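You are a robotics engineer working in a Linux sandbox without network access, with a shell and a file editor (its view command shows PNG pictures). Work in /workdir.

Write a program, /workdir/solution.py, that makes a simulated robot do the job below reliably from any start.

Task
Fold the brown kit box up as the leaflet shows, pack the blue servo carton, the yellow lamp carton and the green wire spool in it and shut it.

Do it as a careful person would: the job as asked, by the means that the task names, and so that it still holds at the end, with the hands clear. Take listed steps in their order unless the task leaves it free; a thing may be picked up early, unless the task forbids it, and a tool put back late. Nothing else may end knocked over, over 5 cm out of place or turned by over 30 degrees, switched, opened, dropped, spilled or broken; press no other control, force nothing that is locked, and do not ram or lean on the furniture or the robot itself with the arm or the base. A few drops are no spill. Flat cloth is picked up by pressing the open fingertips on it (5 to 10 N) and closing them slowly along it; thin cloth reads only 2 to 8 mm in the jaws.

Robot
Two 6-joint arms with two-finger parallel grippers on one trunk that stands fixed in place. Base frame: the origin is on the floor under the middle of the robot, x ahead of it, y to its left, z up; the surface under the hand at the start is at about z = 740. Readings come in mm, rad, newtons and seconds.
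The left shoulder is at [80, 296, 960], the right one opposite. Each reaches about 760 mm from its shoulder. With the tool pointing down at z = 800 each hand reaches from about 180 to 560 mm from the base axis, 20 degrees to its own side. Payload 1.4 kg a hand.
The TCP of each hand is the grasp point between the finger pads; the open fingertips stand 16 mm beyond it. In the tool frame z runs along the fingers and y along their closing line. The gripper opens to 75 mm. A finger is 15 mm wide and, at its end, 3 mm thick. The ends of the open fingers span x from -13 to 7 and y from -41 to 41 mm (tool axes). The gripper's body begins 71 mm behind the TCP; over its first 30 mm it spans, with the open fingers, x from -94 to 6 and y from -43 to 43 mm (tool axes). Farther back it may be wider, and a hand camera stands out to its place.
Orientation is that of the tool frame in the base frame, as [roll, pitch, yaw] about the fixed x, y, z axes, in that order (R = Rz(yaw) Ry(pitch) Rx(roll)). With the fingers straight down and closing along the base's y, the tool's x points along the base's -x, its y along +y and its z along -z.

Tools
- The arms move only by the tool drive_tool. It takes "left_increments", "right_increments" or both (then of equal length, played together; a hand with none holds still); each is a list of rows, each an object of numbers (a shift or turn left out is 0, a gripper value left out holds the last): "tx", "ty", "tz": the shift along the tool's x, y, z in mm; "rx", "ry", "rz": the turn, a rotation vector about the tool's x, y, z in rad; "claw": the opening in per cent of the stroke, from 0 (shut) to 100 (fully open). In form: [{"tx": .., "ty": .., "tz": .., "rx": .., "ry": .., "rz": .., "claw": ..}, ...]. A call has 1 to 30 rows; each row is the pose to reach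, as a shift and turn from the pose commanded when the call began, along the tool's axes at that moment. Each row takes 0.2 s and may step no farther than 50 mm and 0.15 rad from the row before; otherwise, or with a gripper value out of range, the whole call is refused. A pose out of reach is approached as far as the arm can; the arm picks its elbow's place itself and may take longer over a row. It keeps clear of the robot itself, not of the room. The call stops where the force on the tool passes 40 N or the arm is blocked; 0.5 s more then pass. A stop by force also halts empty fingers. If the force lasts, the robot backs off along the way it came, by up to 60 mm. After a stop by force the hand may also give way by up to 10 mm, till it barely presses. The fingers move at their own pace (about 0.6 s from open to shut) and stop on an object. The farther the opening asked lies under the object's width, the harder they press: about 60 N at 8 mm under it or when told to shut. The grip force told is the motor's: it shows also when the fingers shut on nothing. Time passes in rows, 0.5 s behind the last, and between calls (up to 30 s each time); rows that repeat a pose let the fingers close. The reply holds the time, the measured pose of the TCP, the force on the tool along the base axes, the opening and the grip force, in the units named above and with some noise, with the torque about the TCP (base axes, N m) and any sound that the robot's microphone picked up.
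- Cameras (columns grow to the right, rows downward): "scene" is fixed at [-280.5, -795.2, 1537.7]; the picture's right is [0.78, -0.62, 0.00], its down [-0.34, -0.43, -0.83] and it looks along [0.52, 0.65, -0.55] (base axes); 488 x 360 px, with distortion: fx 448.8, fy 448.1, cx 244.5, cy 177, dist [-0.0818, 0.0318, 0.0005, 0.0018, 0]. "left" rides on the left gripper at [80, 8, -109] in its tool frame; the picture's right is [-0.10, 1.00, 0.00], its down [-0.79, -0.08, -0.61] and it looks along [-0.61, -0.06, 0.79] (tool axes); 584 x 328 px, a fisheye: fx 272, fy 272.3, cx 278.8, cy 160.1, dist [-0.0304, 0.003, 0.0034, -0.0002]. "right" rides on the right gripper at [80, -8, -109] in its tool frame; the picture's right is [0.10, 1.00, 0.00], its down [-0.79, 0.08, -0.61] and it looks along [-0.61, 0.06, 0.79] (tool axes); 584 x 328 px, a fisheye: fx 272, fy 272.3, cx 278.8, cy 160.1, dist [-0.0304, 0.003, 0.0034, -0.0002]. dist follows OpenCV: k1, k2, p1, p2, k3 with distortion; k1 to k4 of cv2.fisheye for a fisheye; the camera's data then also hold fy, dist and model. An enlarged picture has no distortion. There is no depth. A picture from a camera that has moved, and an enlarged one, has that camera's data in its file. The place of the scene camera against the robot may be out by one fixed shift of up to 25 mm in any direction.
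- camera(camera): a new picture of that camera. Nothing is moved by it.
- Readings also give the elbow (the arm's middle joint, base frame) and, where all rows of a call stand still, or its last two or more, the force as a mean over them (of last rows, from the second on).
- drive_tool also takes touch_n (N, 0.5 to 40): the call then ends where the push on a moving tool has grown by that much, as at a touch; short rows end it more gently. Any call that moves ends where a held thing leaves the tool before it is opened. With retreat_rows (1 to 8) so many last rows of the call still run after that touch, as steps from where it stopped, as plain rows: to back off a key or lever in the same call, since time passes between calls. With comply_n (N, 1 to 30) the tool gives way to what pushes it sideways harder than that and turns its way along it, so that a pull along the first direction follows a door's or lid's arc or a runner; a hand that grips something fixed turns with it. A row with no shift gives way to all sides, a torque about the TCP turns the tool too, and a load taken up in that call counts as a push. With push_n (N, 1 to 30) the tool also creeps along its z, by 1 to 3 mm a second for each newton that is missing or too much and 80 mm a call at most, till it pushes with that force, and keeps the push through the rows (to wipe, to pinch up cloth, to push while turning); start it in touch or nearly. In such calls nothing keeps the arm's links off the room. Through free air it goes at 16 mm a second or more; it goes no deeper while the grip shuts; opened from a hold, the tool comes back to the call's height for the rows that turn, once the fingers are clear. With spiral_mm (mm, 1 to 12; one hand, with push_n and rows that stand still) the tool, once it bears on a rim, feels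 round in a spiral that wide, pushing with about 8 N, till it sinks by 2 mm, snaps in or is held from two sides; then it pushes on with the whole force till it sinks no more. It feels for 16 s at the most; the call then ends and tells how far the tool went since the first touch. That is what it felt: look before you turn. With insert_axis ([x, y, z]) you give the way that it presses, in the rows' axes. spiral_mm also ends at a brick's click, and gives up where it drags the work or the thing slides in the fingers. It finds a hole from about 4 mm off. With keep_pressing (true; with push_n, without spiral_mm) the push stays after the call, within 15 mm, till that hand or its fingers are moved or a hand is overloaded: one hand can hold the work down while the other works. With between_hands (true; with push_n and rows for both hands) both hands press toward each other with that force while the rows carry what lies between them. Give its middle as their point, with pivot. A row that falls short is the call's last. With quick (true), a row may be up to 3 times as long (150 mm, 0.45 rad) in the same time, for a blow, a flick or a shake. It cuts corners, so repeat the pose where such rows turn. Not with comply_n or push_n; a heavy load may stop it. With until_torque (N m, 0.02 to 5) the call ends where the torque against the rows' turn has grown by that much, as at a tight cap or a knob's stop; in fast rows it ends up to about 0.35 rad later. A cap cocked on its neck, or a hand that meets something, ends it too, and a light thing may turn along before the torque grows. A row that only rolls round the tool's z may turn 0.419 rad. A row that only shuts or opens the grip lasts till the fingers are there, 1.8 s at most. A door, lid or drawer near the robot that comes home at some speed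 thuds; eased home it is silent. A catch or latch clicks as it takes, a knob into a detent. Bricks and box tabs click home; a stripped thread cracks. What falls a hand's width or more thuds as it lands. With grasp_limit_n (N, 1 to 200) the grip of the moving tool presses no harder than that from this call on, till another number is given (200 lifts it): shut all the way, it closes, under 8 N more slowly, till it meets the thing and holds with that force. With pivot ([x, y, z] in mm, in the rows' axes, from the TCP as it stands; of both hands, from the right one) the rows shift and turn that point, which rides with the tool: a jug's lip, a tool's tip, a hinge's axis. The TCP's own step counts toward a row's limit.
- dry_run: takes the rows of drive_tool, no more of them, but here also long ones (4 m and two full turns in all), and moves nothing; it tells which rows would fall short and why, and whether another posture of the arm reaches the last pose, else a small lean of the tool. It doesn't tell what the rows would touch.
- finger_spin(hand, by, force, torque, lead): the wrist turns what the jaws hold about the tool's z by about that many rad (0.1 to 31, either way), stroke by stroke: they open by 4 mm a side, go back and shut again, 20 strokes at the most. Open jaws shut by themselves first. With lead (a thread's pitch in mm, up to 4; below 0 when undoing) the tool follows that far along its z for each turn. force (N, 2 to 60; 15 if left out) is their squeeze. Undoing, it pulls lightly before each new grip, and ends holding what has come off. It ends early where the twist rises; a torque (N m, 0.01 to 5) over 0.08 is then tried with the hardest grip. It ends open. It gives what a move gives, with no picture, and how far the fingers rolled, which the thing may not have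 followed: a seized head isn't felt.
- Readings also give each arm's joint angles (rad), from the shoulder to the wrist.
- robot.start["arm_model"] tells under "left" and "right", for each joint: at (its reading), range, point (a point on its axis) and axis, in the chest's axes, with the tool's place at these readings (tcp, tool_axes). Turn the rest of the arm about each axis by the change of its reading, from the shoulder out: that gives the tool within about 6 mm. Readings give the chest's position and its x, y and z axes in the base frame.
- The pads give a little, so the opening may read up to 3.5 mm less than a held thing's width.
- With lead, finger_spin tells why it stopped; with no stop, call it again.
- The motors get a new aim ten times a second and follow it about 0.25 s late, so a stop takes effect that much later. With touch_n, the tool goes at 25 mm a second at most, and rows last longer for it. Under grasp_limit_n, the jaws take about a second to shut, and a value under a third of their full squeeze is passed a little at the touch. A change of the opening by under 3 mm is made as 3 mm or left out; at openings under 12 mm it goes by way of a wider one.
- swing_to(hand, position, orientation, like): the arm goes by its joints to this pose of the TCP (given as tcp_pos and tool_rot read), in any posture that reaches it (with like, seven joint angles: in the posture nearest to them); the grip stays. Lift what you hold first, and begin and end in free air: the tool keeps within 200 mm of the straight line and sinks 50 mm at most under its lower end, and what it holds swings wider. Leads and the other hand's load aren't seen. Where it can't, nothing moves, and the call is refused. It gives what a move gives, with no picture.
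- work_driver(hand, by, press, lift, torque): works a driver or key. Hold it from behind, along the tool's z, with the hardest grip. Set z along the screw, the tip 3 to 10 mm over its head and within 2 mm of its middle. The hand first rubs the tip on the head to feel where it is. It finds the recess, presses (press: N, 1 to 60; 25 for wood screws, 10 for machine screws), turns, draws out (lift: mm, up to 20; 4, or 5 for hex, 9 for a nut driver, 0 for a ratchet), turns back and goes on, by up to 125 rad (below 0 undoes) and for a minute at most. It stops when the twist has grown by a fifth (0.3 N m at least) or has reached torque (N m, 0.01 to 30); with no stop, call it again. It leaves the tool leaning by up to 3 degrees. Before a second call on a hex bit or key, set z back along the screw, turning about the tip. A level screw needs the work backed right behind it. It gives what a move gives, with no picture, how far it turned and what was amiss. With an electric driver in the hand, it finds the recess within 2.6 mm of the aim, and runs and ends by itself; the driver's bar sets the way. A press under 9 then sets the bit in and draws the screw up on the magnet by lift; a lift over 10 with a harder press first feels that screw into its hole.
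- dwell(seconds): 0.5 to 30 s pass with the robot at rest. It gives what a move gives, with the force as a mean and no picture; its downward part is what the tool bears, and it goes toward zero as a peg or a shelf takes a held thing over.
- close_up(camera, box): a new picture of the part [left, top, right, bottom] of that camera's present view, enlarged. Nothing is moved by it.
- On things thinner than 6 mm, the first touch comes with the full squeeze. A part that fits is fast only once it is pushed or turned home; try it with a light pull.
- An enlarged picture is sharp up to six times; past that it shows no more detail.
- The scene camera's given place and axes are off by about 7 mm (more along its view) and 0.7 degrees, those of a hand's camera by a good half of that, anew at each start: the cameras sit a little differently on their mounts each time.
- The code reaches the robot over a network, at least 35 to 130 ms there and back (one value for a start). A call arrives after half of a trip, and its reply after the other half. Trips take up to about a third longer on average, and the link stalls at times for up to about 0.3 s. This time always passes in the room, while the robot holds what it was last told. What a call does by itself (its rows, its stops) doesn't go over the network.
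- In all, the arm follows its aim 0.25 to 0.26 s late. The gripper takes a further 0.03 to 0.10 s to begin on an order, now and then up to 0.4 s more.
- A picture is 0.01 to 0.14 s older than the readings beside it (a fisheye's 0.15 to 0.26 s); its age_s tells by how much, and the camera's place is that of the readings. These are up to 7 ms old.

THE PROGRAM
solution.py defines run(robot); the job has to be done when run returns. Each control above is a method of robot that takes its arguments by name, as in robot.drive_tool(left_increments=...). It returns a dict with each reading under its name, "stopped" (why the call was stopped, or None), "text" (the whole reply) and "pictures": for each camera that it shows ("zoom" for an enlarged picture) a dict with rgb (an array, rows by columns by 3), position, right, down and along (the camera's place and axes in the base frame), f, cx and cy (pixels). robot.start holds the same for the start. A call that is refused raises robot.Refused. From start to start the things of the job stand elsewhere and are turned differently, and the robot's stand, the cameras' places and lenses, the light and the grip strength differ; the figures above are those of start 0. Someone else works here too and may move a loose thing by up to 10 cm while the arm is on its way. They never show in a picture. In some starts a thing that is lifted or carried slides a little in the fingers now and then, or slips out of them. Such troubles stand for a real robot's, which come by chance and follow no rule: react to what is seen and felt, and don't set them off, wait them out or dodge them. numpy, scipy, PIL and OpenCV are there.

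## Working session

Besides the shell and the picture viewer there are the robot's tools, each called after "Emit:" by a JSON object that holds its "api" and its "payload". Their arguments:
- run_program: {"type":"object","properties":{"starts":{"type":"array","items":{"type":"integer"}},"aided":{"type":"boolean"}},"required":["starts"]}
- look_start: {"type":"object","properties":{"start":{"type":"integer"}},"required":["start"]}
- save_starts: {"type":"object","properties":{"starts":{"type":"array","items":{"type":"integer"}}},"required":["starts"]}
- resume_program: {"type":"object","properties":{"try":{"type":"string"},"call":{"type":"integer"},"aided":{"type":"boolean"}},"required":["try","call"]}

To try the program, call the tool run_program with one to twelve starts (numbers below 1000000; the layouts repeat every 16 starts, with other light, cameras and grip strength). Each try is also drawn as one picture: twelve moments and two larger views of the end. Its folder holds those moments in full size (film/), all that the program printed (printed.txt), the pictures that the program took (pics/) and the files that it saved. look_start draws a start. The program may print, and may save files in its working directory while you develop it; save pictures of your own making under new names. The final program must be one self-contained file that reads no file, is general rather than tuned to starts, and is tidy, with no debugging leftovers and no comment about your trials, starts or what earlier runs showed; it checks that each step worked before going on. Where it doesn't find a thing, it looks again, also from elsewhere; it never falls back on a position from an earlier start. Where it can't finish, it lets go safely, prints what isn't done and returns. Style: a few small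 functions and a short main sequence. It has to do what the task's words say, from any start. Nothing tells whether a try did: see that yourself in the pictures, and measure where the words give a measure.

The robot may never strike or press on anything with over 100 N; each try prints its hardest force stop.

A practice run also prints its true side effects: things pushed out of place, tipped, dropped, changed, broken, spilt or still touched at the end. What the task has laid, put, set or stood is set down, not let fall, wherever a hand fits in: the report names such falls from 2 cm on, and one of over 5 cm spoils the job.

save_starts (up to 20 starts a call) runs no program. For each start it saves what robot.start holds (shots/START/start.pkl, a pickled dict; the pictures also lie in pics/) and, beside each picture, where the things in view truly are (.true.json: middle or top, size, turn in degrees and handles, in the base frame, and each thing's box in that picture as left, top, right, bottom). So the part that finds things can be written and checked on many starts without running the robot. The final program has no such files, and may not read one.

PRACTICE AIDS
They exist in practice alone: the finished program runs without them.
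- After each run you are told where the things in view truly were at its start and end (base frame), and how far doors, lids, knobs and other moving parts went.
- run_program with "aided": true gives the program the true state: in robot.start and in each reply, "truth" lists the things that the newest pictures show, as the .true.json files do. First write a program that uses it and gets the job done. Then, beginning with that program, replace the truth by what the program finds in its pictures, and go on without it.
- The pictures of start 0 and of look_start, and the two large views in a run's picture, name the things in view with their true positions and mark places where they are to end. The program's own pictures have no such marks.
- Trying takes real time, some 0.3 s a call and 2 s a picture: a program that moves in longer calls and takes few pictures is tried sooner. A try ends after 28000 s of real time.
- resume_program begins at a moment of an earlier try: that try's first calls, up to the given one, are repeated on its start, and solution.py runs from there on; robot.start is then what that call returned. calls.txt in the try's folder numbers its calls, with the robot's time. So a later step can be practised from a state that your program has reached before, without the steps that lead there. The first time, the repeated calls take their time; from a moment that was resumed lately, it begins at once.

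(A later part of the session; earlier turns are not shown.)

View /workdir/v/a.png

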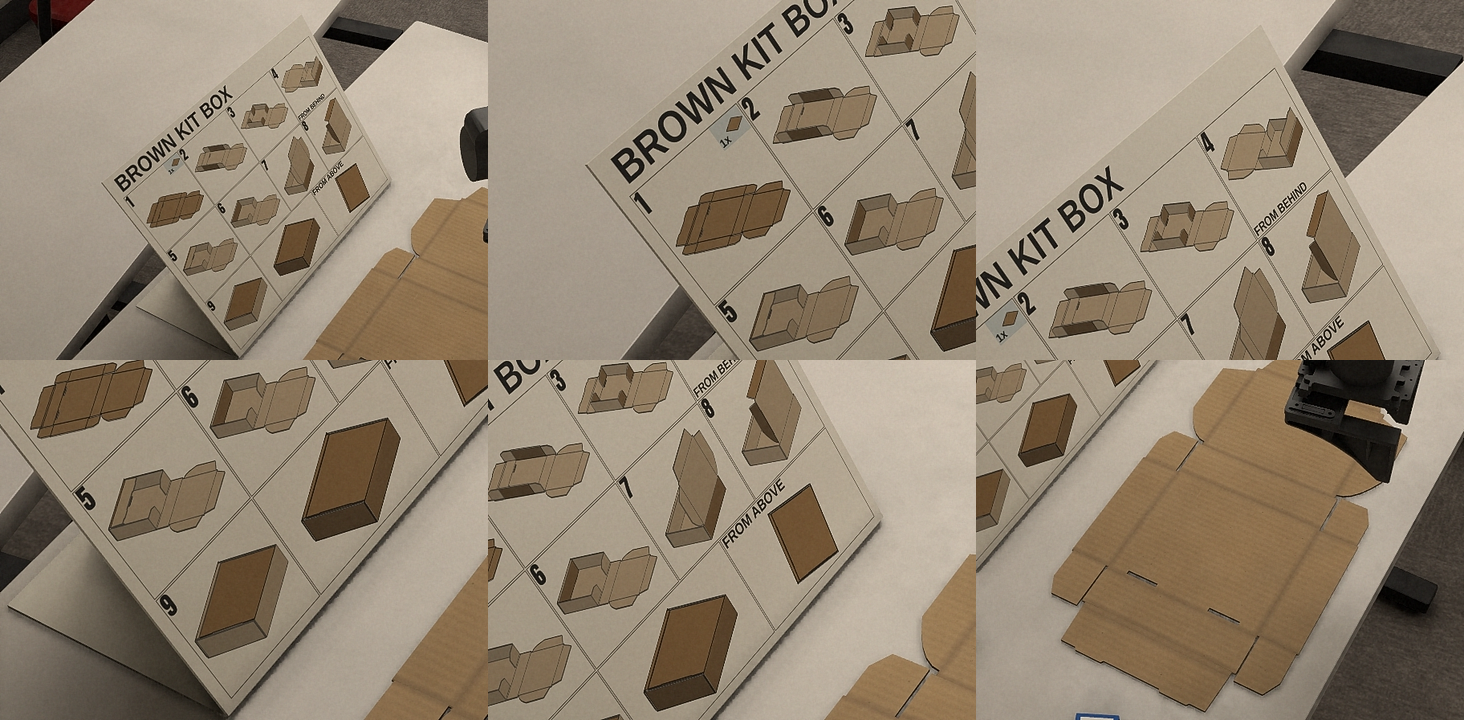

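```bash
cd /workdir; python3 -m pip list 2>/dev/null | head -50; which gcc g++ cc; cat > solution.py <<'EOF'
import numpy as np, pickle
from scipy.spatial.transform import Rotation as Rot
def run(robot):
    r = robot.start
    # look at the leaflet with right hand
    def pose(r,h):
        return np.array(r[h+'_tcp_pos']), Rot.from_euler('xyz', r[h+'_tool_rot']).as_matrix()
    R0 = np.diag([-1.,1,-1])
    R = Rot.from_euler('y',-25,degrees=True).as_matrix()@R0
    r = robot.swing_to(hand='right', position=[540,-100,960], orientation=list(Rot.from_matrix(R).as_euler('xyz')))
    print(r['text'])
    r = robot.camera(camera='right')
    print(r['text'])
    r = robot.camera(camera='scene')
    for i in range(4):
        for j in range(3):
            robot.close_up(camera='right', box=[80+i*100,j*60,80+i*100+130,j*60+73])
    r = robot.drive_tool(right_increments=[{'tz':-10},{'tz':-20}])
    print(r['text'], r['pictures'].keys(), r.keys())
    r = robot.dry_run(right_increments=[{'tz':-10},{'tz':-500}])
    print(r)
EOF
```

```text
which: no gcc in (/usr/local/sbin:/usr/local/bin:/usr/sbin:/usr/bin:/sbin:/bin)
which: no g++ in (/usr/local/sbin:/usr/local/bin:/usr/sbin:/usr/bin:/sbin:/bin)
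which: no cc in (/usr/local/sbin:/usr/local/bin:/usr/sbin:/usr/bin:/sbin:/bin)
```

Emit:
{"api": "run_program", "payload": {"starts": [1], "aided": true}}

```text
start 1: the program ran to its end; ended at 4 s after 17 calls; force stops 0; side effects: none; picture: runs/003_start1/film.png
truly, at the start (base frame, mm): brown kit box middle [490.0, -44.0, 741.0], turned 172.0 degrees; blue servo carton middle [516.0, 226.0, 751.0], turned -73.0 degrees; brown kit box inside top [489.0, -46.0, 743.0], turned 172.0 degrees; yellow lamp carton middle [592.0, 302.0, 750.0], turned 87.0 degrees; green wire spool middle [703.0, 174.0, 751.0], turned 74.0 degrees; brown kit box right back ear middle [360.0, -132.0, 741.0], turned to 0.0 degrees (shut 90.0, open 0.0); brown kit box right side middle [375.0, -27.0, 741.0], turned to 0.0 degrees (shut 90.0, open 0.0); brown kit box right lid wing middle [355.0, -236.0, 741.0], turned to 0.0 degrees (shut 90.0, open 0.0); brown kit box back wall middle [474.0, -149.0, 741.0], turned to -0.0 degrees (shut 90.0, open 0.0); brown kit box right front ear middle [391.0, 79.0, 741.0], turned to -0.0 degrees (shut 90.0, open 0.0); brown kit box lid middle [460.0, -248.0, 741.0], turned to 0.0 degrees (shut 90.0, open 0.0); brown kit box front wall middle [505.0, 60.0, 741.0], turned to -0.0 degrees (shut 90.0, open 0.0); folded orange t-shirt middle [41.0, 588.0, 771.0], turned 1.0 degrees; brown kit box wall top middle [509.0, 88.0, 741.0], turned to -0.0 degrees (shut 90.0, open 0.0); folded orange t-shirt middle [38.0, 580.0, 750.0], turned -1.0 degrees; brown kit box inner wall middle [513.0, 114.0, 741.0], turned to 0.0 degrees (shut 90.0, open 0.0)
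truly, at the end (base frame, mm): brown kit box middle [490.0, -44.0, 741.0], turned 172.0 degrees; blue servo carton middle [516.0, 226.0, 751.0], turned -73.0 degrees; brown kit box inside top [489.0, -46.0, 743.0], turned 172.0 degrees; yellow lamp carton middle [592.0, 302.0, 750.0], turned 87.0 degrees; green wire spool middle [703.0, 174.0, 751.0], turned 74.0 degrees; brown kit box back wall middle [474.0, -149.0, 741.0], turned to -0.0 degrees (shut 90.0, open 0.0); brown kit box left side middle [604.0, -61.0, 741.0], turned to 0.0 degrees (shut 90.0, open 0.0); brown kit box left back ear middle [589.0, -165.0, 741.0], turned to 0.0 degrees (shut 90.0, open 0.0); brown kit box lid middle [460.0, -248.0, 741.0], turned to 0.0 degrees (shut 90.0, open 0.0); brown kit box front wall middle [505.0, 60.0, 741.0], turned to -0.0 degrees (shut 90.0, open 0.0); brown kit box left lid wing middle [563.0, -267.0, 741.0], turned to 0.0 degrees (shut 90.0, open 0.0); brown kit box left front ear middle [619.0, 45.0, 741.0], turned to -0.0 degrees (shut 90.0, open 0.0); brown kit box right side middle [375.0, -27.0, 741.0], turned to 0.0 degrees (shut 90.0, open 0.0); brown kit box right back ear middle [360.0, -132.0, 741.0], turned to 0.0 degrees (shut 90.0, open 0.0); box leaflet middle [787.0, -143.0, 873.0], turned -99.0 degrees; brown kit box wall top middle [509.0, 88.0, 741.0], turned to -0.0 degrees (shut 90.0, open 0.0)
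truly, parts that move: brown kit box right back ear turns from 90 (shut) to 0 (open) degrees: 0 at the start, 0 to 0 on the way, 0 at the end; brown kit box right side turns from 90 (shut) to 0 (open) degrees: 0 at the start, 0 to 0 on the way, 0 at the end; brown kit box right lid wing turns from 90 (shut) to 0 (open) degrees: 0 at the start, 0 to 0 on the way, 0 at the end; brown kit box back wall turns from 90 (shut) to 0 (open) degrees: -0 at the start, -0 to -0 on the way, -0 at the end; brown kit box right front ear turns from 90 (shut) to 0 (open) degrees: -0 at the start, -0 to -0 on the way, -0 at the end; brown kit box lid turns from 90 (shut) to 0 (open) degrees: 0 at the start, 0 to 0 on the way, 0 at the end; brown kit box front wall turns from 90 (shut) to 0 (open) degrees: -0 at the start, -0 to -0 on the way, -0 at the end; brown kit box wall top turns from 90 (shut) to 0 (open) degrees: -0 at the start, -0 to -0 on the way, -0 at the end
, 'yaw': 172.0}, {'name': 'yellow lamp carton', 'centre': [592.0, 302.0, 750.0], 'size': [70.0, 36.0, 20.0], 'yaw': 87.0, 'tilt': 0, 'foot_top_z': [740.0, 760.0]}, {'name': 'green wire spool', 'centre': [703.0, 174.0, 751.0], 'size': [46.0, 45.0, 22.0], 'yaw': 74.0, 'tilt': 0, 'foot_top_z': [740.0, 762.0]}, {'name': 'brown kit box back wall', 'centre': [474.0, -149.0, 741.0], 'moves': 'turns', 'axis': [-0.99, 0.15, 0.0], 'pivot': [478.0, -125.0, 741.0], 'now': -0.0, 'shut_open': [90.0, 0.0]}, {'name': 'brown kit box left side', 'centre': [604.0, -61.0, 741.0], 'moves': 'turns', 'axis': [-0.15, -0.99, 0.0], 'pivot': [580.0, -58.0, 741.0], 'now': 0.0, 'shut_open': [90.0, 0.0]}, {'name': 'brown kit box left back ear', 'centre': [589.0, -165.0, 741.0], 'handles': [[576.0, -184.0, 741.0]], 'moves': 'turns', 'axis': [-0.99, 0.15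, 0.0], 'pivot': [593.0, -138.0, 741.0], 'now': 0.0, 'shut_open': [90.0, 0.0]}, {'name': 'brown kit box lid', 'centre': [460.0, -248.0, 741.0], 'moves': 'turns', 'axis': [-0.99, 0.15, 0.0], 'pivot': [471.0, -172.0, 741.0], 'now': 0.0, 'shut_open': [90.0, 0.0]}, {'name': 'brown kit box front wall', 'centre': [505.0, 60.0, 741.0], 'moves': 'turns', 'axis': [0.99, -0.15, 0.0], 'pivot': [501.0, 37.0, 741.0], 'now': -0.0, 'shut_open': [90.0, 0.0]}, {'name': 'brown kit box left lid wing', 'centre': [563.0, -267.0, 741.0], 'handles': [[575.0, -280.0, 741.0]], 'moves': 'turns', 'axis': [-0.15, -0.99, 0.0], 'pivot': [546.0, -261.0, 741.0], 'now': 0.0, 'shut_open': [90.0, 0.0]}, {'name': 'brown kit box left front ear', 'centre': [619.0, 45.0, 741.0], 'handles': [[613.0, 69.0, 741.0]], 'moves': 'turns', 'axis': [0.99, -0.15, 0.0], 'pivot': [616.0, 16.0, 741.0], 'now': -0.0, 'shut_open': [90.0, 0.0]}, {'name': 'brown kit box right side', 'centre': [375.0, -27.0, 741.0], 'moves': 'turns', 'axis': [0.15, 0.99, 0.0], 'pivot': [399.0, -31.0, 741.0], 'now': 0.0, 'shut_open': [90.0, 0.0]}, {'name': 'brown kit box right back ear', 'centre': [360.0, -132.0, 741.0], 'handles': [[361.0, -152.0, 741.0]], 'moves': 'turns', 'axis': [-0.99, 0.15, 0.0], 'pivot': [363.0, -105.0, 741.0], 'now': 0.0, 'shut_open': [90.0, 0.0]}, {'name': 'box leaflet', 'centre': [787.0, -143.0, 873.0], 'size': [420.0, 193.0, 265.0], 'yaw': -99.0, 'tilt': 0, 'foot_top_z': [740.0, 1005.0]}, {'name': 'brown kit box wall top', 'centre': [509.0, 88.0, 741.0], 'moves': 'turns', 'axis': [0.99, -0.15, 0.0], 'pivot': [508.0, 84.0, 741.0], 'now': -0.0, 'shut_open': [90.0, 0.0]}], 'pictures': {}}
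```

```bash
cd /workdir; cut -c1-700 runs/003_start1/printed.txt | head -120; ls runs/003_start1/pics; cat runs/003_start1/calls.txt; cat > mont.py <<'EOF'
import sys
from PIL import Image, ImageDraw
def mont(fs, cols, out, scale=1.0, label=True):
    ims=[Image.open(f).convert('RGB') for f in fs]
    w=max(i.size[0] for i in ims); h=max(i.size[1] for i in ims)
    w=int(w*scale); h=int(h*scale)
    rows=(len(ims)+cols-1)//cols
    M=Image.new('RGB',(w*cols,h*rows))
    d=ImageDraw.Draw(M)
    for i,im in enumerate(ims):
        if scale!=1: im=im.resize((int(im.size[0]*scale),int(im.size[1]*scale)),Image.LANCZOS)
        M.paste(im,((i%cols)*w,(i//cols)*h))
        if label: d.text(((i%cols)*w+3,(i//cols)*h+3),fs[i].split('/')[-1],fill=(255,255,0))
    M.save(out)
if __name__=='__main__':
    mont(sys.argv[3:], int(sys.argv[1]), 'v/a.png', float(sys.argv[2]))
EOF
python3 mont.py 3 1 $(ls runs/003_start1/pics/*.png | tail -n +4)
```

```text
clock: 1.3
left_tcp_pos: [231.4, 495.3, 1006.1]
left_tool_rot: [3.123, -0.002, -3.138]
left_force: [0.2, -1.2, 0.1]
left_torque: [0.01, 0.02, -0.02]
left_gripper_width: 75.0
left_gripper_force: 0.1
left_joint angles: [-0.728, 0.063, 0.0, 1.656, 1.408, 1.587, -0.726]
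left_elbow: [87.2, 323.9, 1223.0]
right_tcp_pos: [539.9, -98.7, 962.9]
right_tool_rot: [3.135, 0.438, 3.138]
right_force: [0.5, 0.5, 0.2]
right_torque: [0.04, 0.07, -0.01]
right_gripper_width: 75.0
right_gripper_force: 0.1
right_joint angles: [0.419, 0.853, 0.0, 0.691, 1.19, 1.738, 0.386]
right_elbow: [260.1, -211.1, 1133.9]
chest position: [0.0, -0.1, 959.8]
chest axes: [[1.0, 0.0, 0.0], [0.0, 1.0, 0.0], [0.0, 0.0, 1.0]]
taken
clock: 3.5
left_tcp_pos: [231.3, 495.4, 1006.1]
left_tool_rot: [3.123, -0.002, -3.138]
left_force: [0.2, -0.2, 0.6]
left_torque: [0.0, 0.0, 0.0]
left_gripper_width: 75.0
left_gripper_force: 0.0
left_joint angles: [-0.728, 0.063, 0.0, 1.656, 1.408, 1.587, -0.726]
left_elbow: [87.2, 323.9, 1223.0]
right_tcp_pos: [532.0, -100.2, 970.9]
right_tool_rot: [-3.14, 0.426, -3.14]
right_force: [-2.9, -1.6, -2.3]
right_torque: [0.04, 0.0, 0.04]
right_gripper_width: 75.0
right_gripper_force: 0.1
right_joint angles: [0.424, 0.841, 0.0, 0.675, 1.232, 1.744, 0.387]
right_elbow: [258.0, -210.9, 1135.8]
right joints allow a turn about the tool's z of: [1.571, -2.443]
chest position: [0.0, -0.1, 959.8]
chest axes: [[1.0, 0.0, 0.0], [0.0, 1.0, 0.0], [0.0, 0.0, 1.0]] dict_keys([]) dict_keys(['stopped', 'text', 'clock', 'left_tcp_pos', 'left_tool_rot', 'left_force', 'left_torque', 'left_gripper_width', 'left_gripper_force', 'left_joint angles', 'left_elbow', 'right_tcp_pos', 'right_tool_rot', 'right_force', 'right_torque', 'right_gripper_width', 'right_gripper_force', 'right_joint angles', 'right_elbow', "right joints allow a turn about the tool's z of", 'chest position', 'chest axes', 'truth', 'pictures'])
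{'stopped': None, 'text': 'right hand would fall short: row 2 (row 2: joint 4 at its end (1 is at the shoulder); short by 429.0 mm and 0.0 rad; no clear posture reaches the last pose from here)', 'right hand would fall short': 'row 2 (row 2: joint 4 at its end (1 is at the shoulder); short by 429.0 mm and 0.0 rad; no clear posture reaches the last pose from here)', 'truth': [{'name': 'brown kit box', 'centre': [490.0, -44.0, 741.0], 'size': [183.0, 163.0, 3.0], 'yaw': 172.0, 'tilt': 0, 'foot_top_z': [740.0, 743.0]}, {'name': 'blue servo carton', 'centre': [516.0, 226.0, 751.0], 'size': [60.0, 42.0, 22.0], 'yaw': -73.0, 'tilt': 0, 'foot_top_z': [740.0, 762.0]}, {'name': 'brown kit box inside'
000_left.json
000_left.png
000_right.json
000_right.png
000_scene.json
000_scene.png
002_right.json
002_right.png
003_scene.json
003_scene.png
004_zoom.json
004_zoom.png
005_zoom.json
005_zoom.png
006_zoom.json
006_zoom.png
007_zoom.json
007_zoom.png
008_zoom.json
008_zoom.png
009_zoom.json
009_zoom.png
010_zoom.json
010_zoom.png
011_zoom.json
011_zoom.png
012_zoom.json
012_zoom.png
013_zoom.json
013_zoom.png
014_zoom.json
014_zoom.png
015_zoom.json
015_zoom.png
1 1.3 s swing_to
2 1.4 s camera
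3 1.4 s camera
4 1.5 s close_up
5 1.6 s close_up
6 1.7 s close_up
7 1.8 s close_up
8 1.9 s close_up
9 2.0 s close_up
10 2.0 s close_up
11 2.1 s close_up
12 2.2 s close_up
13 2.3 s close_up
14 2.4 s close_up
15 2.5 s close_up
16 3.5 s drive_tool
17 3.6 s dry_run
```

View /workdir/v/a.png

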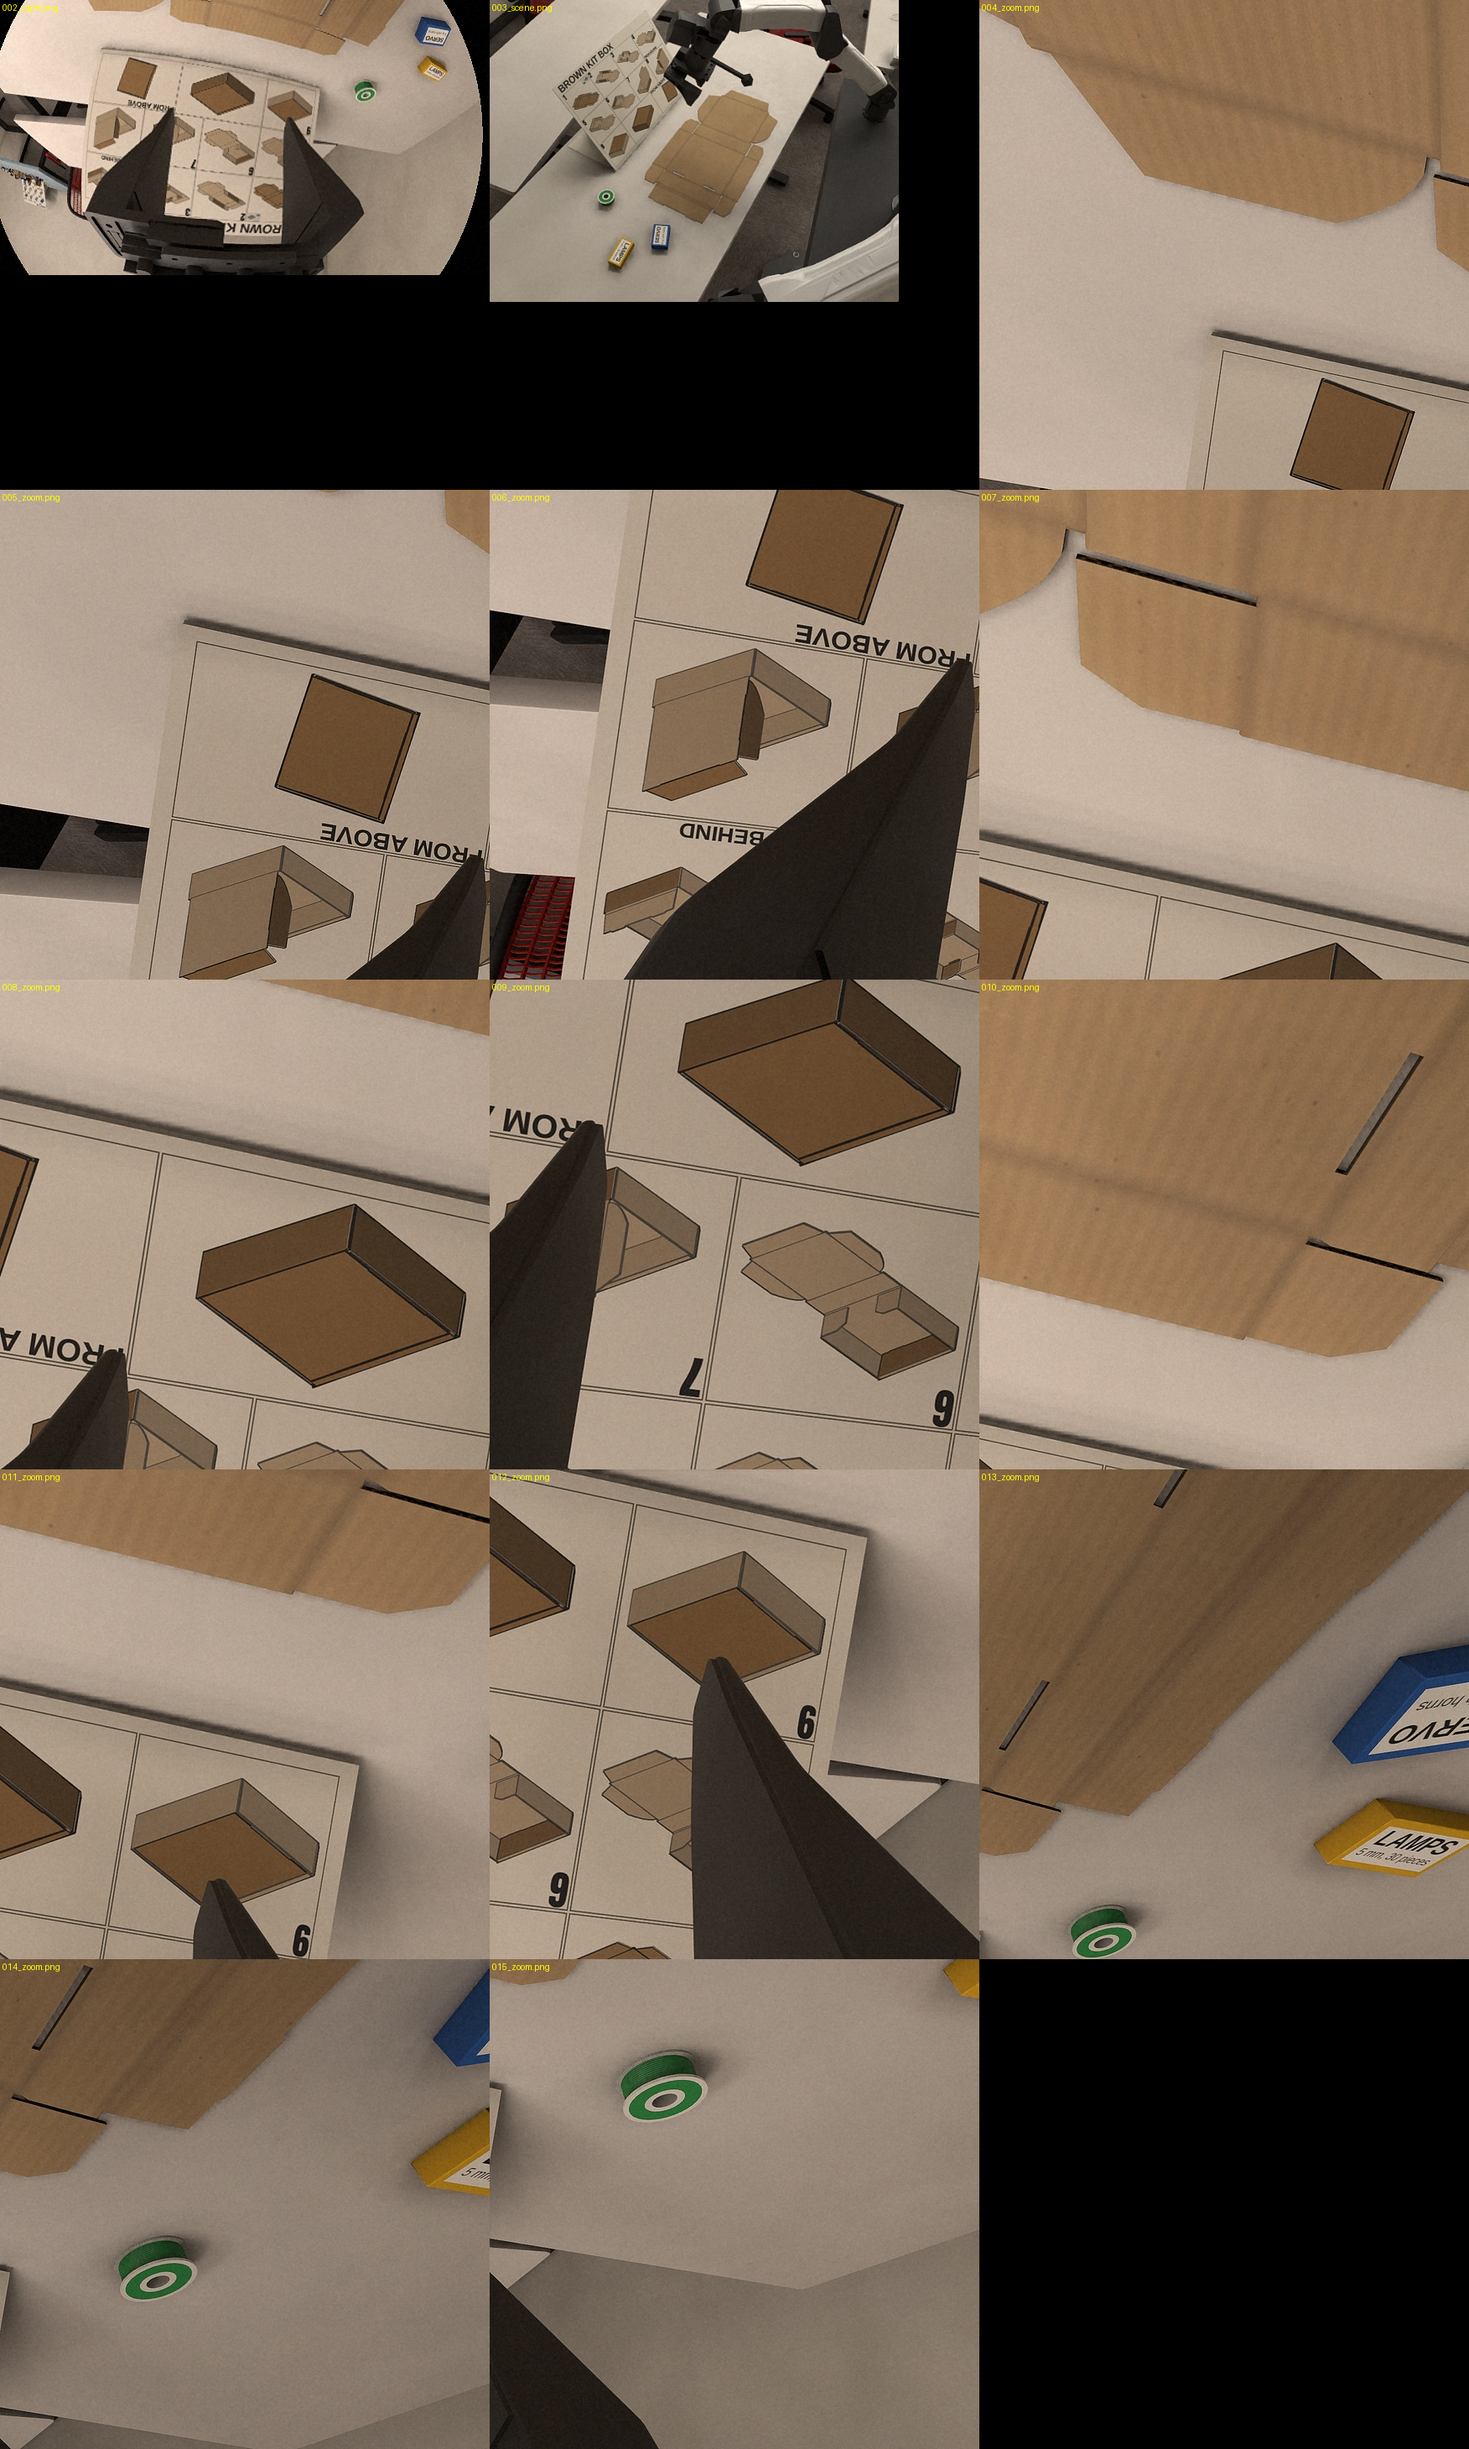

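```bash
cd /workdir; cat > geo0.py <<'EOF'
import json, numpy as np, collections
acc=collections.defaultdict(list)
for i in range(16):
    T={}
    for c in ['scene','left','right']:
        for t in json.load(open(f'shots/{i}/pics/000_{c}.true.json'))['things']: T[t['name']]=t
    b=T['brown kit box']; a=np.radians(b['yaw']); c=np.array(b['centre'])
    R=np.array([[np.cos(a),-np.sin(a),0],[np.sin(a),np.cos(a),0],[0,0,1]])
    for n,t in T.items():
        if 'moves' in t:
            for k in ['centre','pivot']:
                acc[n[14:],k].append(R.T@(np.array(t[k])-c))
            for h in t.get('handles',[]): acc[n[14:],'handle'].append(R.T@(np.array(h)-c))
        elif n!='brown kit box' and 'shirt' not in n:
            p=R.T@(np.array(t.get('centre',t.get('top')))-c)
            if 'inside' not in n: print(i,n[:8],p.round(0)[:2], end='; ')
    print()
for k in sorted(acc): print(k,len(acc[k]),np.mean(acc[k],0).round(1))
EOF
python3 geo0.py
cat > solution.py <<'EOF'
import numpy as np, pickle, time
from scipy.spatial.transform import Rotation as Rot
def run(robot):
    log=[]
    R0 = np.diag([-1.,1,-1])
    def sw(h,p,R):
        r = robot.swing_to(hand=h, position=list(p), orientation=list(Rot.from_matrix(R).as_euler('xyz')))
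        return r
    r=sw('right',[470,-120,960],Rot.from_euler('y',-60,degrees=True).as_matrix()@R0)
    robot.dwell(seconds=0.5)
    log.append(robot.close_up(camera='right', box=[170,0,400,170]))
    r=sw('right',[300,-350,1000],R0)
    for box in ([180,100,340,280],[170,180,270,280],[230,180,330,280],[200,130,300,230],[250,130,350,230],[230,80,330,180],[270,90,370,190]):
        log.append(robot.close_up(camera='scene', box=box))
    # finger shape: left hand shown to the right camera
    r=sw('right',[330,-100,1050],Rot.from_euler('z',90,degrees=True).as_matrix()@Rot.from_euler('y',-75,degrees=True).as_matrix()@R0)
    for yaw in (0,-45,-90,45):
        r=sw('left',[360,130,950],Rot.from_euler('z',yaw,degrees=True).as_matrix()@R0)
        log.append(robot.dwell(seconds=0.5))
        log.append(robot.camera(camera='right'))
        log.append(robot.close_up(camera='right', box=[190,0,370,180]))
    pickle.dump(log,open('log.pkl','wb'))
EOF
```

```text
0 blue ser [ 138. -294.]; 0 yellow l [  -7. -304.]; 0 green wi [-193. -283.]; 
1 blue ser [  12. -271.]; 1 yellow l [ -53. -357.]; 1 green wi [-181. -246.]; 
2 blue ser [ -78. -294.]; 2 yellow l [-247. -214.]; 2 green wi [-185. -342.]; 
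3 blue ser [ -90. -313.]; 3 yellow l [ -64. -424.]; 3 green wi [  49. -282.]; 
4 blue ser [ 222. -240.]; 4 yellow l [  68. -267.]; 4 green wi [ 175. -138.]; 4 box leaf [-261.  -99.]; 
5 blue ser [  73. -283.]; 5 yellow l [ -32. -315.]; 5 green wi [-159. -240.]; 
6 blue ser [-134. -254.]; 6 yellow l [  35. -314.]; 6 green wi [  -9. -246.]; 
7 blue ser [ 142. -329.]; 7 yellow l [  64. -274.]; 7 green wi [ -73. -341.]; 
8 blue ser [-195. -346.]; 8 yellow l [  43. -272.]; 8 green wi [  13. -401.]; 
9 blue ser [ -42. -323.]; 9 yellow l [-207. -317.]; 9 green wi [-157. -188.]; 
10 blue ser [ 142. -373.]; 10 yellow l [ -23. -289.]; 10 green wi [ 131. -206.]; 
11 blue ser [  43. -294.]; 11 yellow l [ -58. -411.]; 11 green wi [-210. -359.]; 
12 blue ser [-341. -265.]; 12 yellow l [-315. -362.]; 12 green wi [-126. -210.]; 
13 blue ser [-175. -170.]; 13 yellow l [ -70. -320.]; 13 green wi [-187.  -87.]; 13 box leaf [-261.  193.]; 
14 blue ser [ -86. -238.]; 14 yellow l [-224. -248.]; 14 green wi [-126. -352.]; 
15 blue ser [ -92. -310.]; 15 yellow l [ 173. -165.]; 15 green wi [  92. -280.]; 
('back wall', 'centre') 16 [  0.4 105.9   0. ]
('back wall', 'pivot') 16 [ 0.3 81.7  0. ]
('front wall', 'centre') 16 [  -0.4 -105.7    0. ]
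('front wall', 'pivot') 16 [ -0.1 -81.4   0. ]
('inner wall', 'centre') 12 [  -0.5 -160.2    0. ]
('inner wall', 'handle') 12 [  -0.5 -175.6    0. ]
('inner wall', 'pivot') 12 [  -0.6 -136.4    0. ]
('left back ear', 'centre') 12 [-115.2  105.7    0. ]
('left back ear', 'handle') 12 [-105.1  126.4    0. ]
('left back ear', 'pivot') 12 [-115.9   78.8    0. ]
('left front ear', 'centre') 7 [-115.9 -107.2    0. ]
('left front ear', 'handle') 7 [-106. -130.    0.]
('left front ear', 'pivot') 7 [-116.   -77.9    0. ]
('left lid wing', 'centre') 6 [-104.8  209.9    0. ]
('left lid wing', 'handle') 6 [-118.5  220.9    0. ]
('left lid wing', 'pivot') 6 [-86.5 206.9   0. ]
('left side', 'centre') 13 [-115.7    0.4    0. ]
('left side', 'pivot') 13 [-91.6   0.5   0. ]
('lid', 'centre') 12 [  0.6 206.3   0. ]
('lid', 'pivot') 12 [  0.6 129.9   0. ]
('lid flap', 'centre') 3 [  0.8 302.8   0. ]
('lid flap', 'handle') 3 [  0.7 314.6   0. ]
('lid flap', 'pivot') 3 [  0.5 282.8   0. ]
('right back ear', 'centre') 15 [115.8 104.8   0. ]
('right back ear', 'handle') 15 [111.7 125.4   0. ]
('right back ear', 'pivot') 15 [116.7  77.9   0. ]
('right front ear', 'centre') 15 [ 115.3 -107.9    0. ]
('right front ear', 'handle') 15 [ 111.  -130.4    0. ]
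('right front ear', 'pivot') 15 [116.1 -78.5   0. ]
('right lid wing', 'centre') 13 [106.1 209.2   0. ]
('right lid wing', 'handle') 13 [119.7 220.    0. ]
('right lid wing', 'pivot') 13 [ 87.8 206.2   0. ]
('right side', 'centre') 16 [115.9  -0.2   0. ]
('right side', 'pivot') 16 [91.6 -0.1  0. ]
('wall top', 'centre') 14 [  -0.4 -133.     0. ]
('wall top', 'pivot') 14 [  -0.5 -129.5    0. ]
```

Emit:
{"api": "run_program", "payload": {"starts": [1]}}

```text
start 1: the program ran to its end; ended at 16 s after 28 calls; force stops 0; side effects: none; picture: runs/004_start1/film.png
truly, at the start (base frame, mm): brown kit box middle [490.0, -44.0, 741.0], turned 172.0 degrees; blue servo carton middle [516.0, 226.0, 751.0], turned -73.0 degrees; brown kit box inside top [489.0, -46.0, 743.0], turned 172.0 degrees; yellow lamp carton middle [592.0, 302.0, 750.0], turned 87.0 degrees; green wire spool middle [703.0, 174.0, 751.0], turned 74.0 degrees; brown kit box right back ear middle [360.0, -132.0, 741.0], turned to 0.0 degrees (shut 90.0, open 0.0); brown kit box right side middle [375.0, -27.0, 741.0], turned to 0.0 degrees (shut 90.0, open 0.0); brown kit box right lid wing middle [355.0, -236.0, 741.0], turned to 0.0 degrees (shut 90.0, open 0.0); brown kit box back wall middle [474.0, -149.0, 741.0], turned to -0.0 degrees (shut 90.0, open 0.0); brown kit box right front ear middle [391.0, 79.0, 741.0], turned to -0.0 degrees (shut 90.0, open 0.0); brown kit box lid middle [460.0, -248.0, 741.0], turned to 0.0 degrees (shut 90.0, open 0.0); brown kit box front wall middle [505.0, 60.0, 741.0], turned to -0.0 degrees (shut 90.0, open 0.0); folded orange t-shirt middle [41.0, 588.0, 771.0], turned 1.0 degrees; brown kit box wall top middle [509.0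, 88.0, 741.0], turned to -0.0 degrees (shut 90.0, open 0.0); folded orange t-shirt middle [38.0, 580.0, 750.0], turned -1.0 degrees; brown kit box inner wall middle [513.0, 114.0, 741.0], turned to 0.0 degrees (shut 90.0, open 0.0)
truly, at the end (base frame, mm): brown kit box middle [490.0, -44.0, 741.0], turned 172.0 degrees; blue servo carton middle [516.0, 226.0, 751.0], turned -73.0 degrees; brown kit box inside top [489.0, -46.0, 743.0], turned 172.0 degrees; yellow lamp carton middle [592.0, 302.0, 750.0], turned 87.0 degrees; green wire spool middle [703.0, 174.0, 751.0], turned 74.0 degrees; brown kit box right front ear middle [391.0, 79.0, 741.0], turned to -0.0 degrees (shut 90.0, open 0.0); brown kit box inner wall middle [513.0, 114.0, 741.0], turned to 0.0 degrees (shut 90.0, open 0.0); brown kit box wall top middle [509.0, 88.0, 741.0], turned to -0.0 degrees (shut 90.0, open 0.0); brown kit box right side middle [375.0, -27.0, 741.0], turned to 0.0 degrees (shut 90.0, open 0.0); brown kit box front wall middle [505.0, 60.0, 741.0], turned to -0.0 degrees (shut 90.0, open 0.0); brown kit box right back ear middle [360.0, -132.0, 741.0], turned to 0.0 degrees (shut 90.0, open 0.0); brown kit box right lid wing middle [355.0, -236.0, 741.0], turned to 0.0 degrees (shut 90.0, open 0.0); brown kit box back wall middle [474.0, -149.0, 741.0], turned to -0.0 degrees (shut 90.0, open 0.0); brown kit box left front ear middle [619.0, 45.0, 741.0], turned to -0.0 degrees (shut 90.0, open 0.0); brown kit box lid middle [460.0, -248.0, 741.0], turned to 0.0 degrees (shut 90.0, open 0.0); brown kit box left side middle [604.0, -61.0, 741.0], turned to 0.0 degrees (shut 90.0, open 0.0)
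truly, parts that move: brown kit box right back ear turns from 90 (shut) to 0 (open) degrees: 0 at the start, 0 to 0 on the way, 0 at the end; brown kit box right side turns from 90 (shut) to 0 (open) degrees: 0 at the start, 0 to 0 on the way, 0 at the end; brown kit box right lid wing turns from 90 (shut) to 0 (open) degrees: 0 at the start, 0 to 0 on the way, 0 at the end; brown kit box back wall turns from 90 (shut) to 0 (open) degrees: -0 at the start, -0 to -0 on the way, -0 at the end; brown kit box right front ear turns from 90 (shut) to 0 (open) degrees: -0 at the start, -0 to -0 on the way, -0 at the end; brown kit box lid turns from 90 (shut) to 0 (open) degrees: 0 at the start, 0 to 0 on the way, 0 at the end; brown kit box front wall turns from 90 (shut) to 0 (open) degrees: -0 at the start, -0 to -0 on the way, -0 at the end; brown kit box wall top turns from 90 (shut) to 0 (open) degrees: -0 at the start, -0 to -0 on the way, -0 at the end
```

```bash
cd /workdir; ls runs/*/ | tail -12; ls runs/004*/pics | grep png
```

```text
pics
printed.txt
solution.py

runs/004_start1/:
calls.txt
film
film.png
log.pkl
pics
printed.txt
solution.py
000_left.png
000_right.png
000_scene.png
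003_zoom.png
005_zoom.png
006_zoom.png
007_zoom.png
008_zoom.png
009_zoom.png
010_zoom.png
011_zoom.png
016_right.png
017_zoom.png
020_right.png
021_zoom.png
025_right.png
026_zoom.png
029_right.png
030_zoom.png
```

```bash
cd /workdir; d=runs/004_start1/pics; python3 -c "
from PIL import Image
for n in ['003','017','021','026','030']:
    Image.open(f'$d/{n}_zoom.png').rotate(180).save(f'v/{n}.png')
Image.open('$d/016_right.png').rotate(180).save('v/016.png')
"; python3 mont.py 3 1 v/003.png v/016.png v/017.png v/021.png v/026.png v/030.png
```

```text
(no output)
```

View /workdir/v/a.png

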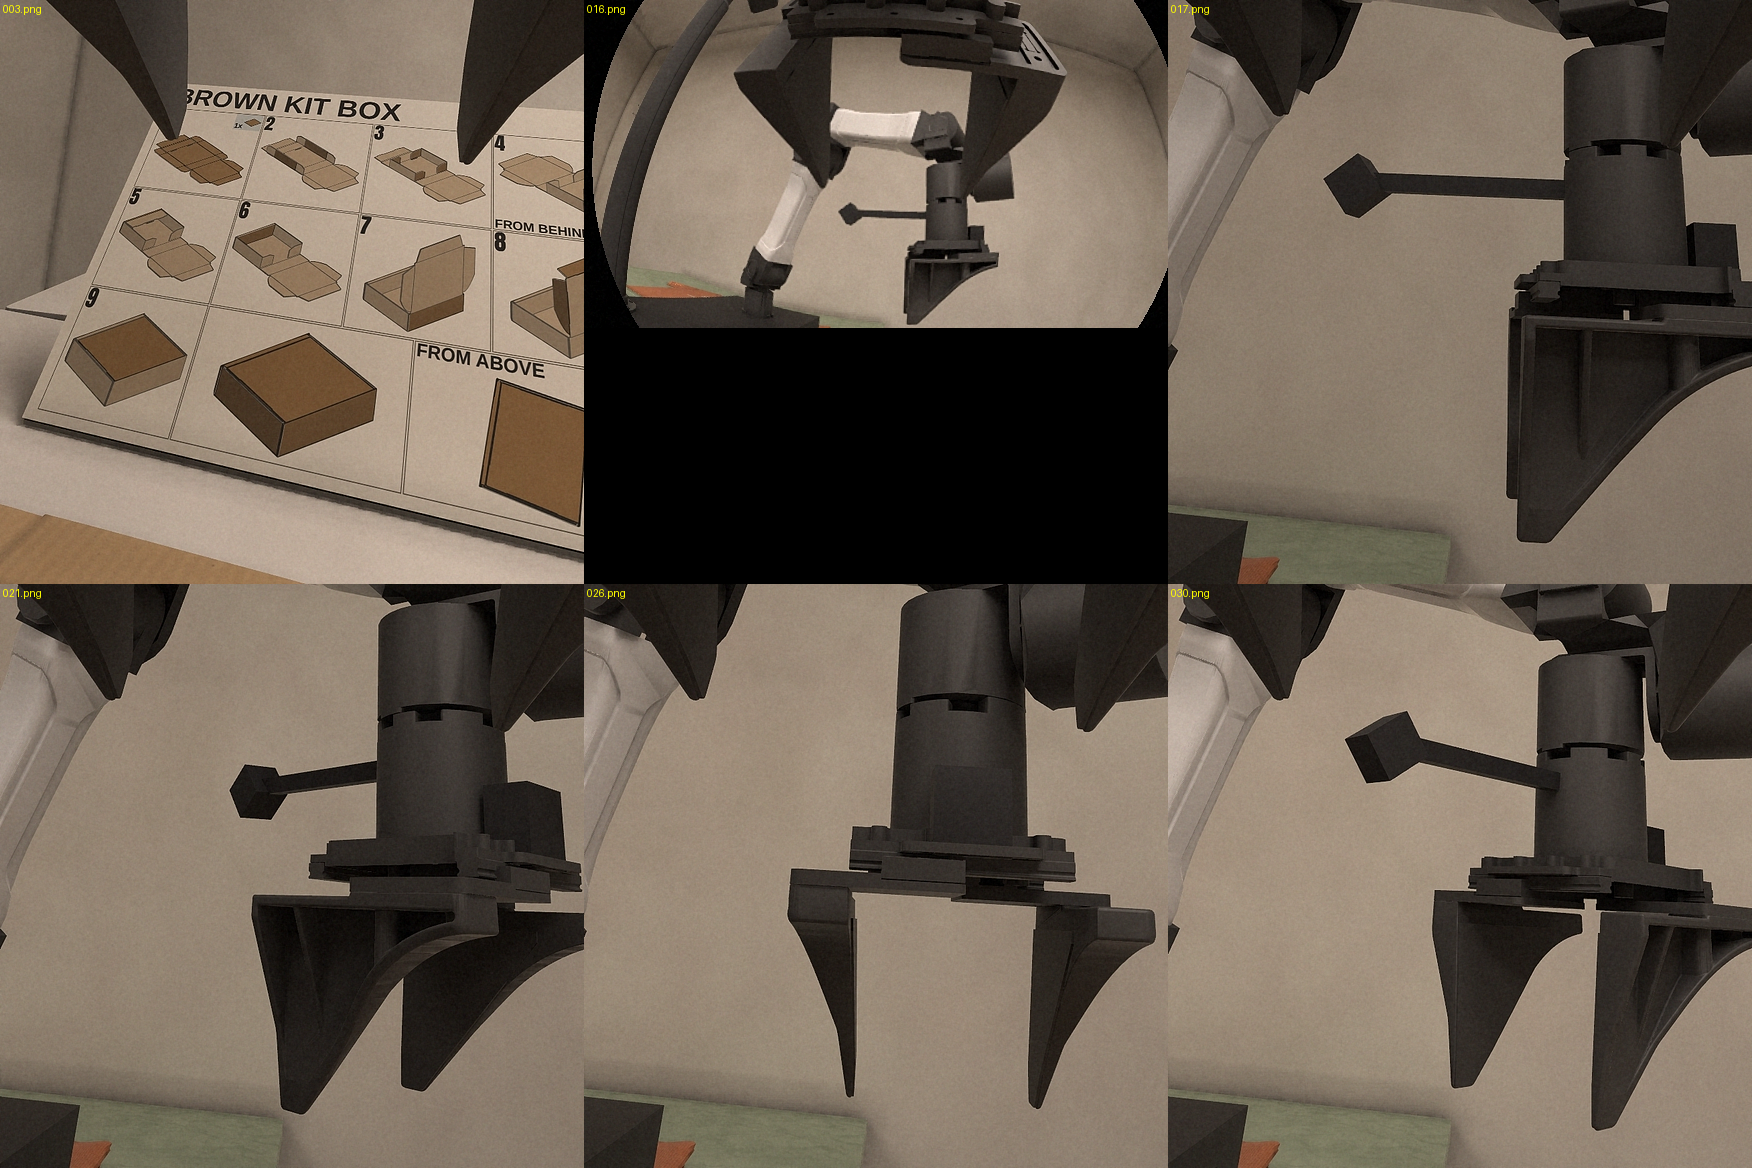

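```bash
cd /workdir; cat > rect0.py <<'EOF'
import pickle, numpy as np, cv2
from PIL import Image
log=pickle.load(open('runs/004_start1/log.pkl','rb'))
a=np.radians(171.6); c=np.array([490,-44,743.])
R=np.array([[np.cos(a),-np.sin(a),0],[np.sin(a),np.cos(a),0],[0,0,1]])
s=2.5
xs=np.arange(-170,170,1/s); ys=np.arange(350,-220,-1/s)
X,Y=np.meshgrid(xs,ys)
P=np.stack([X,Y,0*X],-1)@R.T+c
out=np.zeros(X.shape+(3,),np.uint8)
for r in log[1:8]:
    p=r['pictures']['zoom']
    d=P-p['position']
    z=d@p['along']; u=p['f']*(d@p['right'])/z+p['cx']; v=p['f']*(d@p['down'])/z+p['cy']
    h,w=p['rgb'].shape[:2]
    im=cv2.remap(p['rgb'],u.astype('f4'),v.astype('f4'),cv2.INTER_CUBIC)
    m=(u>1)&(u<w-2)&(v>1)&(v<h-2)
    out[m]=im[m]
Image.fromarray(out).save('v/a.png')
EOF
python3 rect0.py
```

```text
(no output)
```

View /workdir/v/a.png

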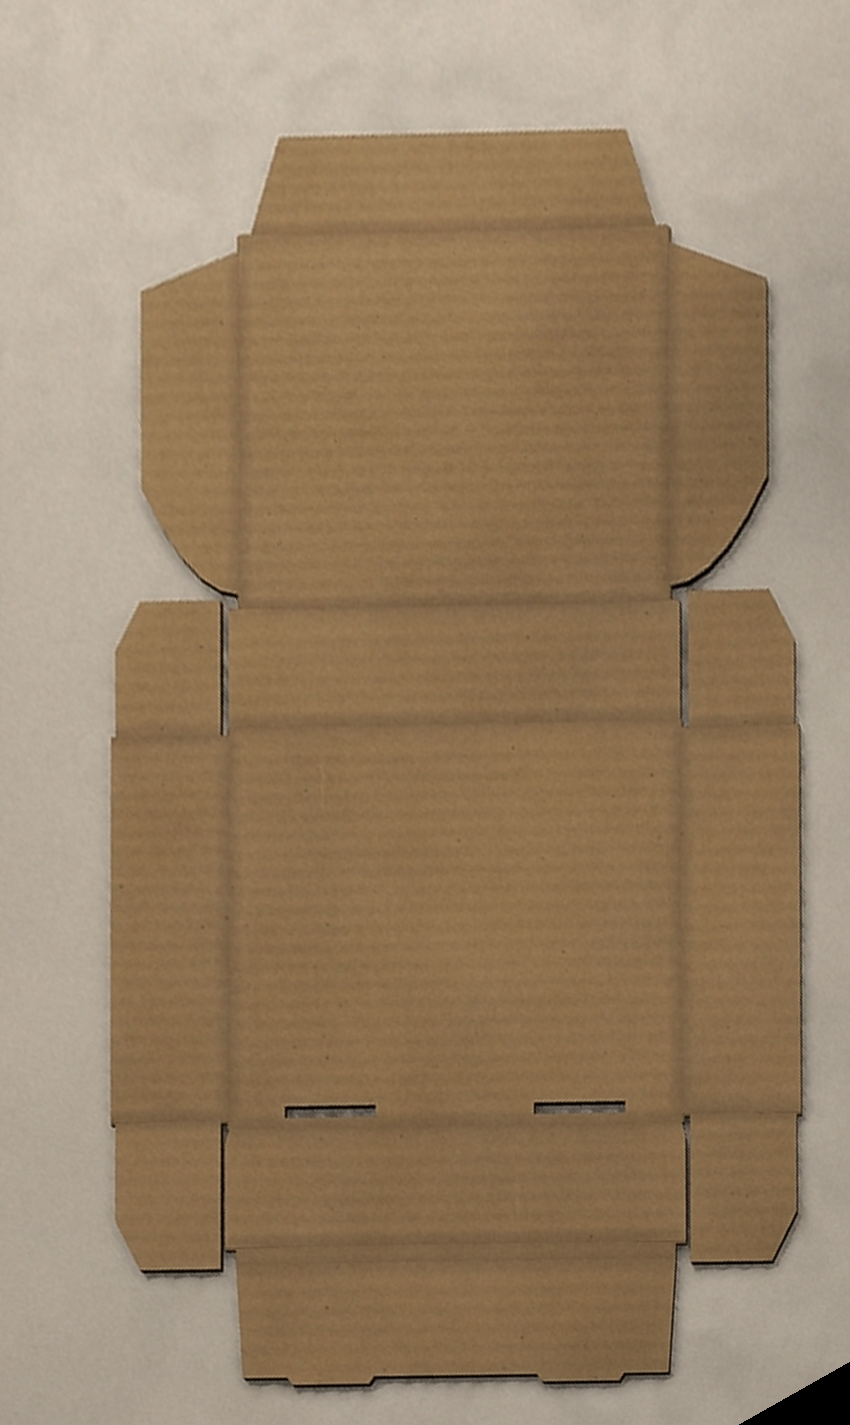

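```bash
cd /workdir
cat > solution.py <<'EOF'
import numpy as np, pickle, time
from scipy.spatial.transform import Rotation as Rot
def run(robot):
    log=[('start',robot.start)]
    R0 = np.diag([-1.,1,-1])
    def sw(h,p,R):
        return robot.swing_to(hand=h, position=list(p), orientation=list(Rot.from_matrix(R).as_euler('xyz')))
    b=[t for t in robot.start['truth'] if t['name']=='brown kit box'][0]
    c=np.array(b['centre'])
    rng=np.random.default_rng(0)
    for h,o in (('right','left'),('left','right')):
        s=1 if h=='left' else -1
        sw(o,[250,-s*400,1000],R0)
        for i in range(16):
            yaw=rng.uniform(-80,80)-s*30; 
            R=Rot.from_euler('z',yaw,degrees=True).as_matrix()@Rot.from_euler('xy',[rng.uniform(-30,30),rng.uniform(-20,30)],degrees=True).as_matrix()@R0
            p=c+[rng.uniform(-100,60),rng.uniform(-120,120),rng.uniform(60,150)]
            try: r=sw(h,p,R)
            except robot.Refused as e:
                print('refused',i,e); continue
            log.append(('swing',h,p,R,r))
            r=robot.dwell(seconds=0.5)
            log.append(('pic',h,r,robot.camera(camera=h)))
    # friction steps
    h='left'
    r=sw(h,[400,50,850],R0); log.append(('step0',r))
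    for ax in ('tx','ty','tz','rx','ry','rz'):
        d=3 if ax[0]=='t' else 0.012
        for sg in [1]*5+[-1]*10+[1]*5:
            r=robot.drive_tool(left_increments=[{ax:sg*d}]); log.append(('step',ax,sg*d,r))
    pickle.dump(log,open('log.pkl','wb'))
EOF
```

```text
(no output)
```

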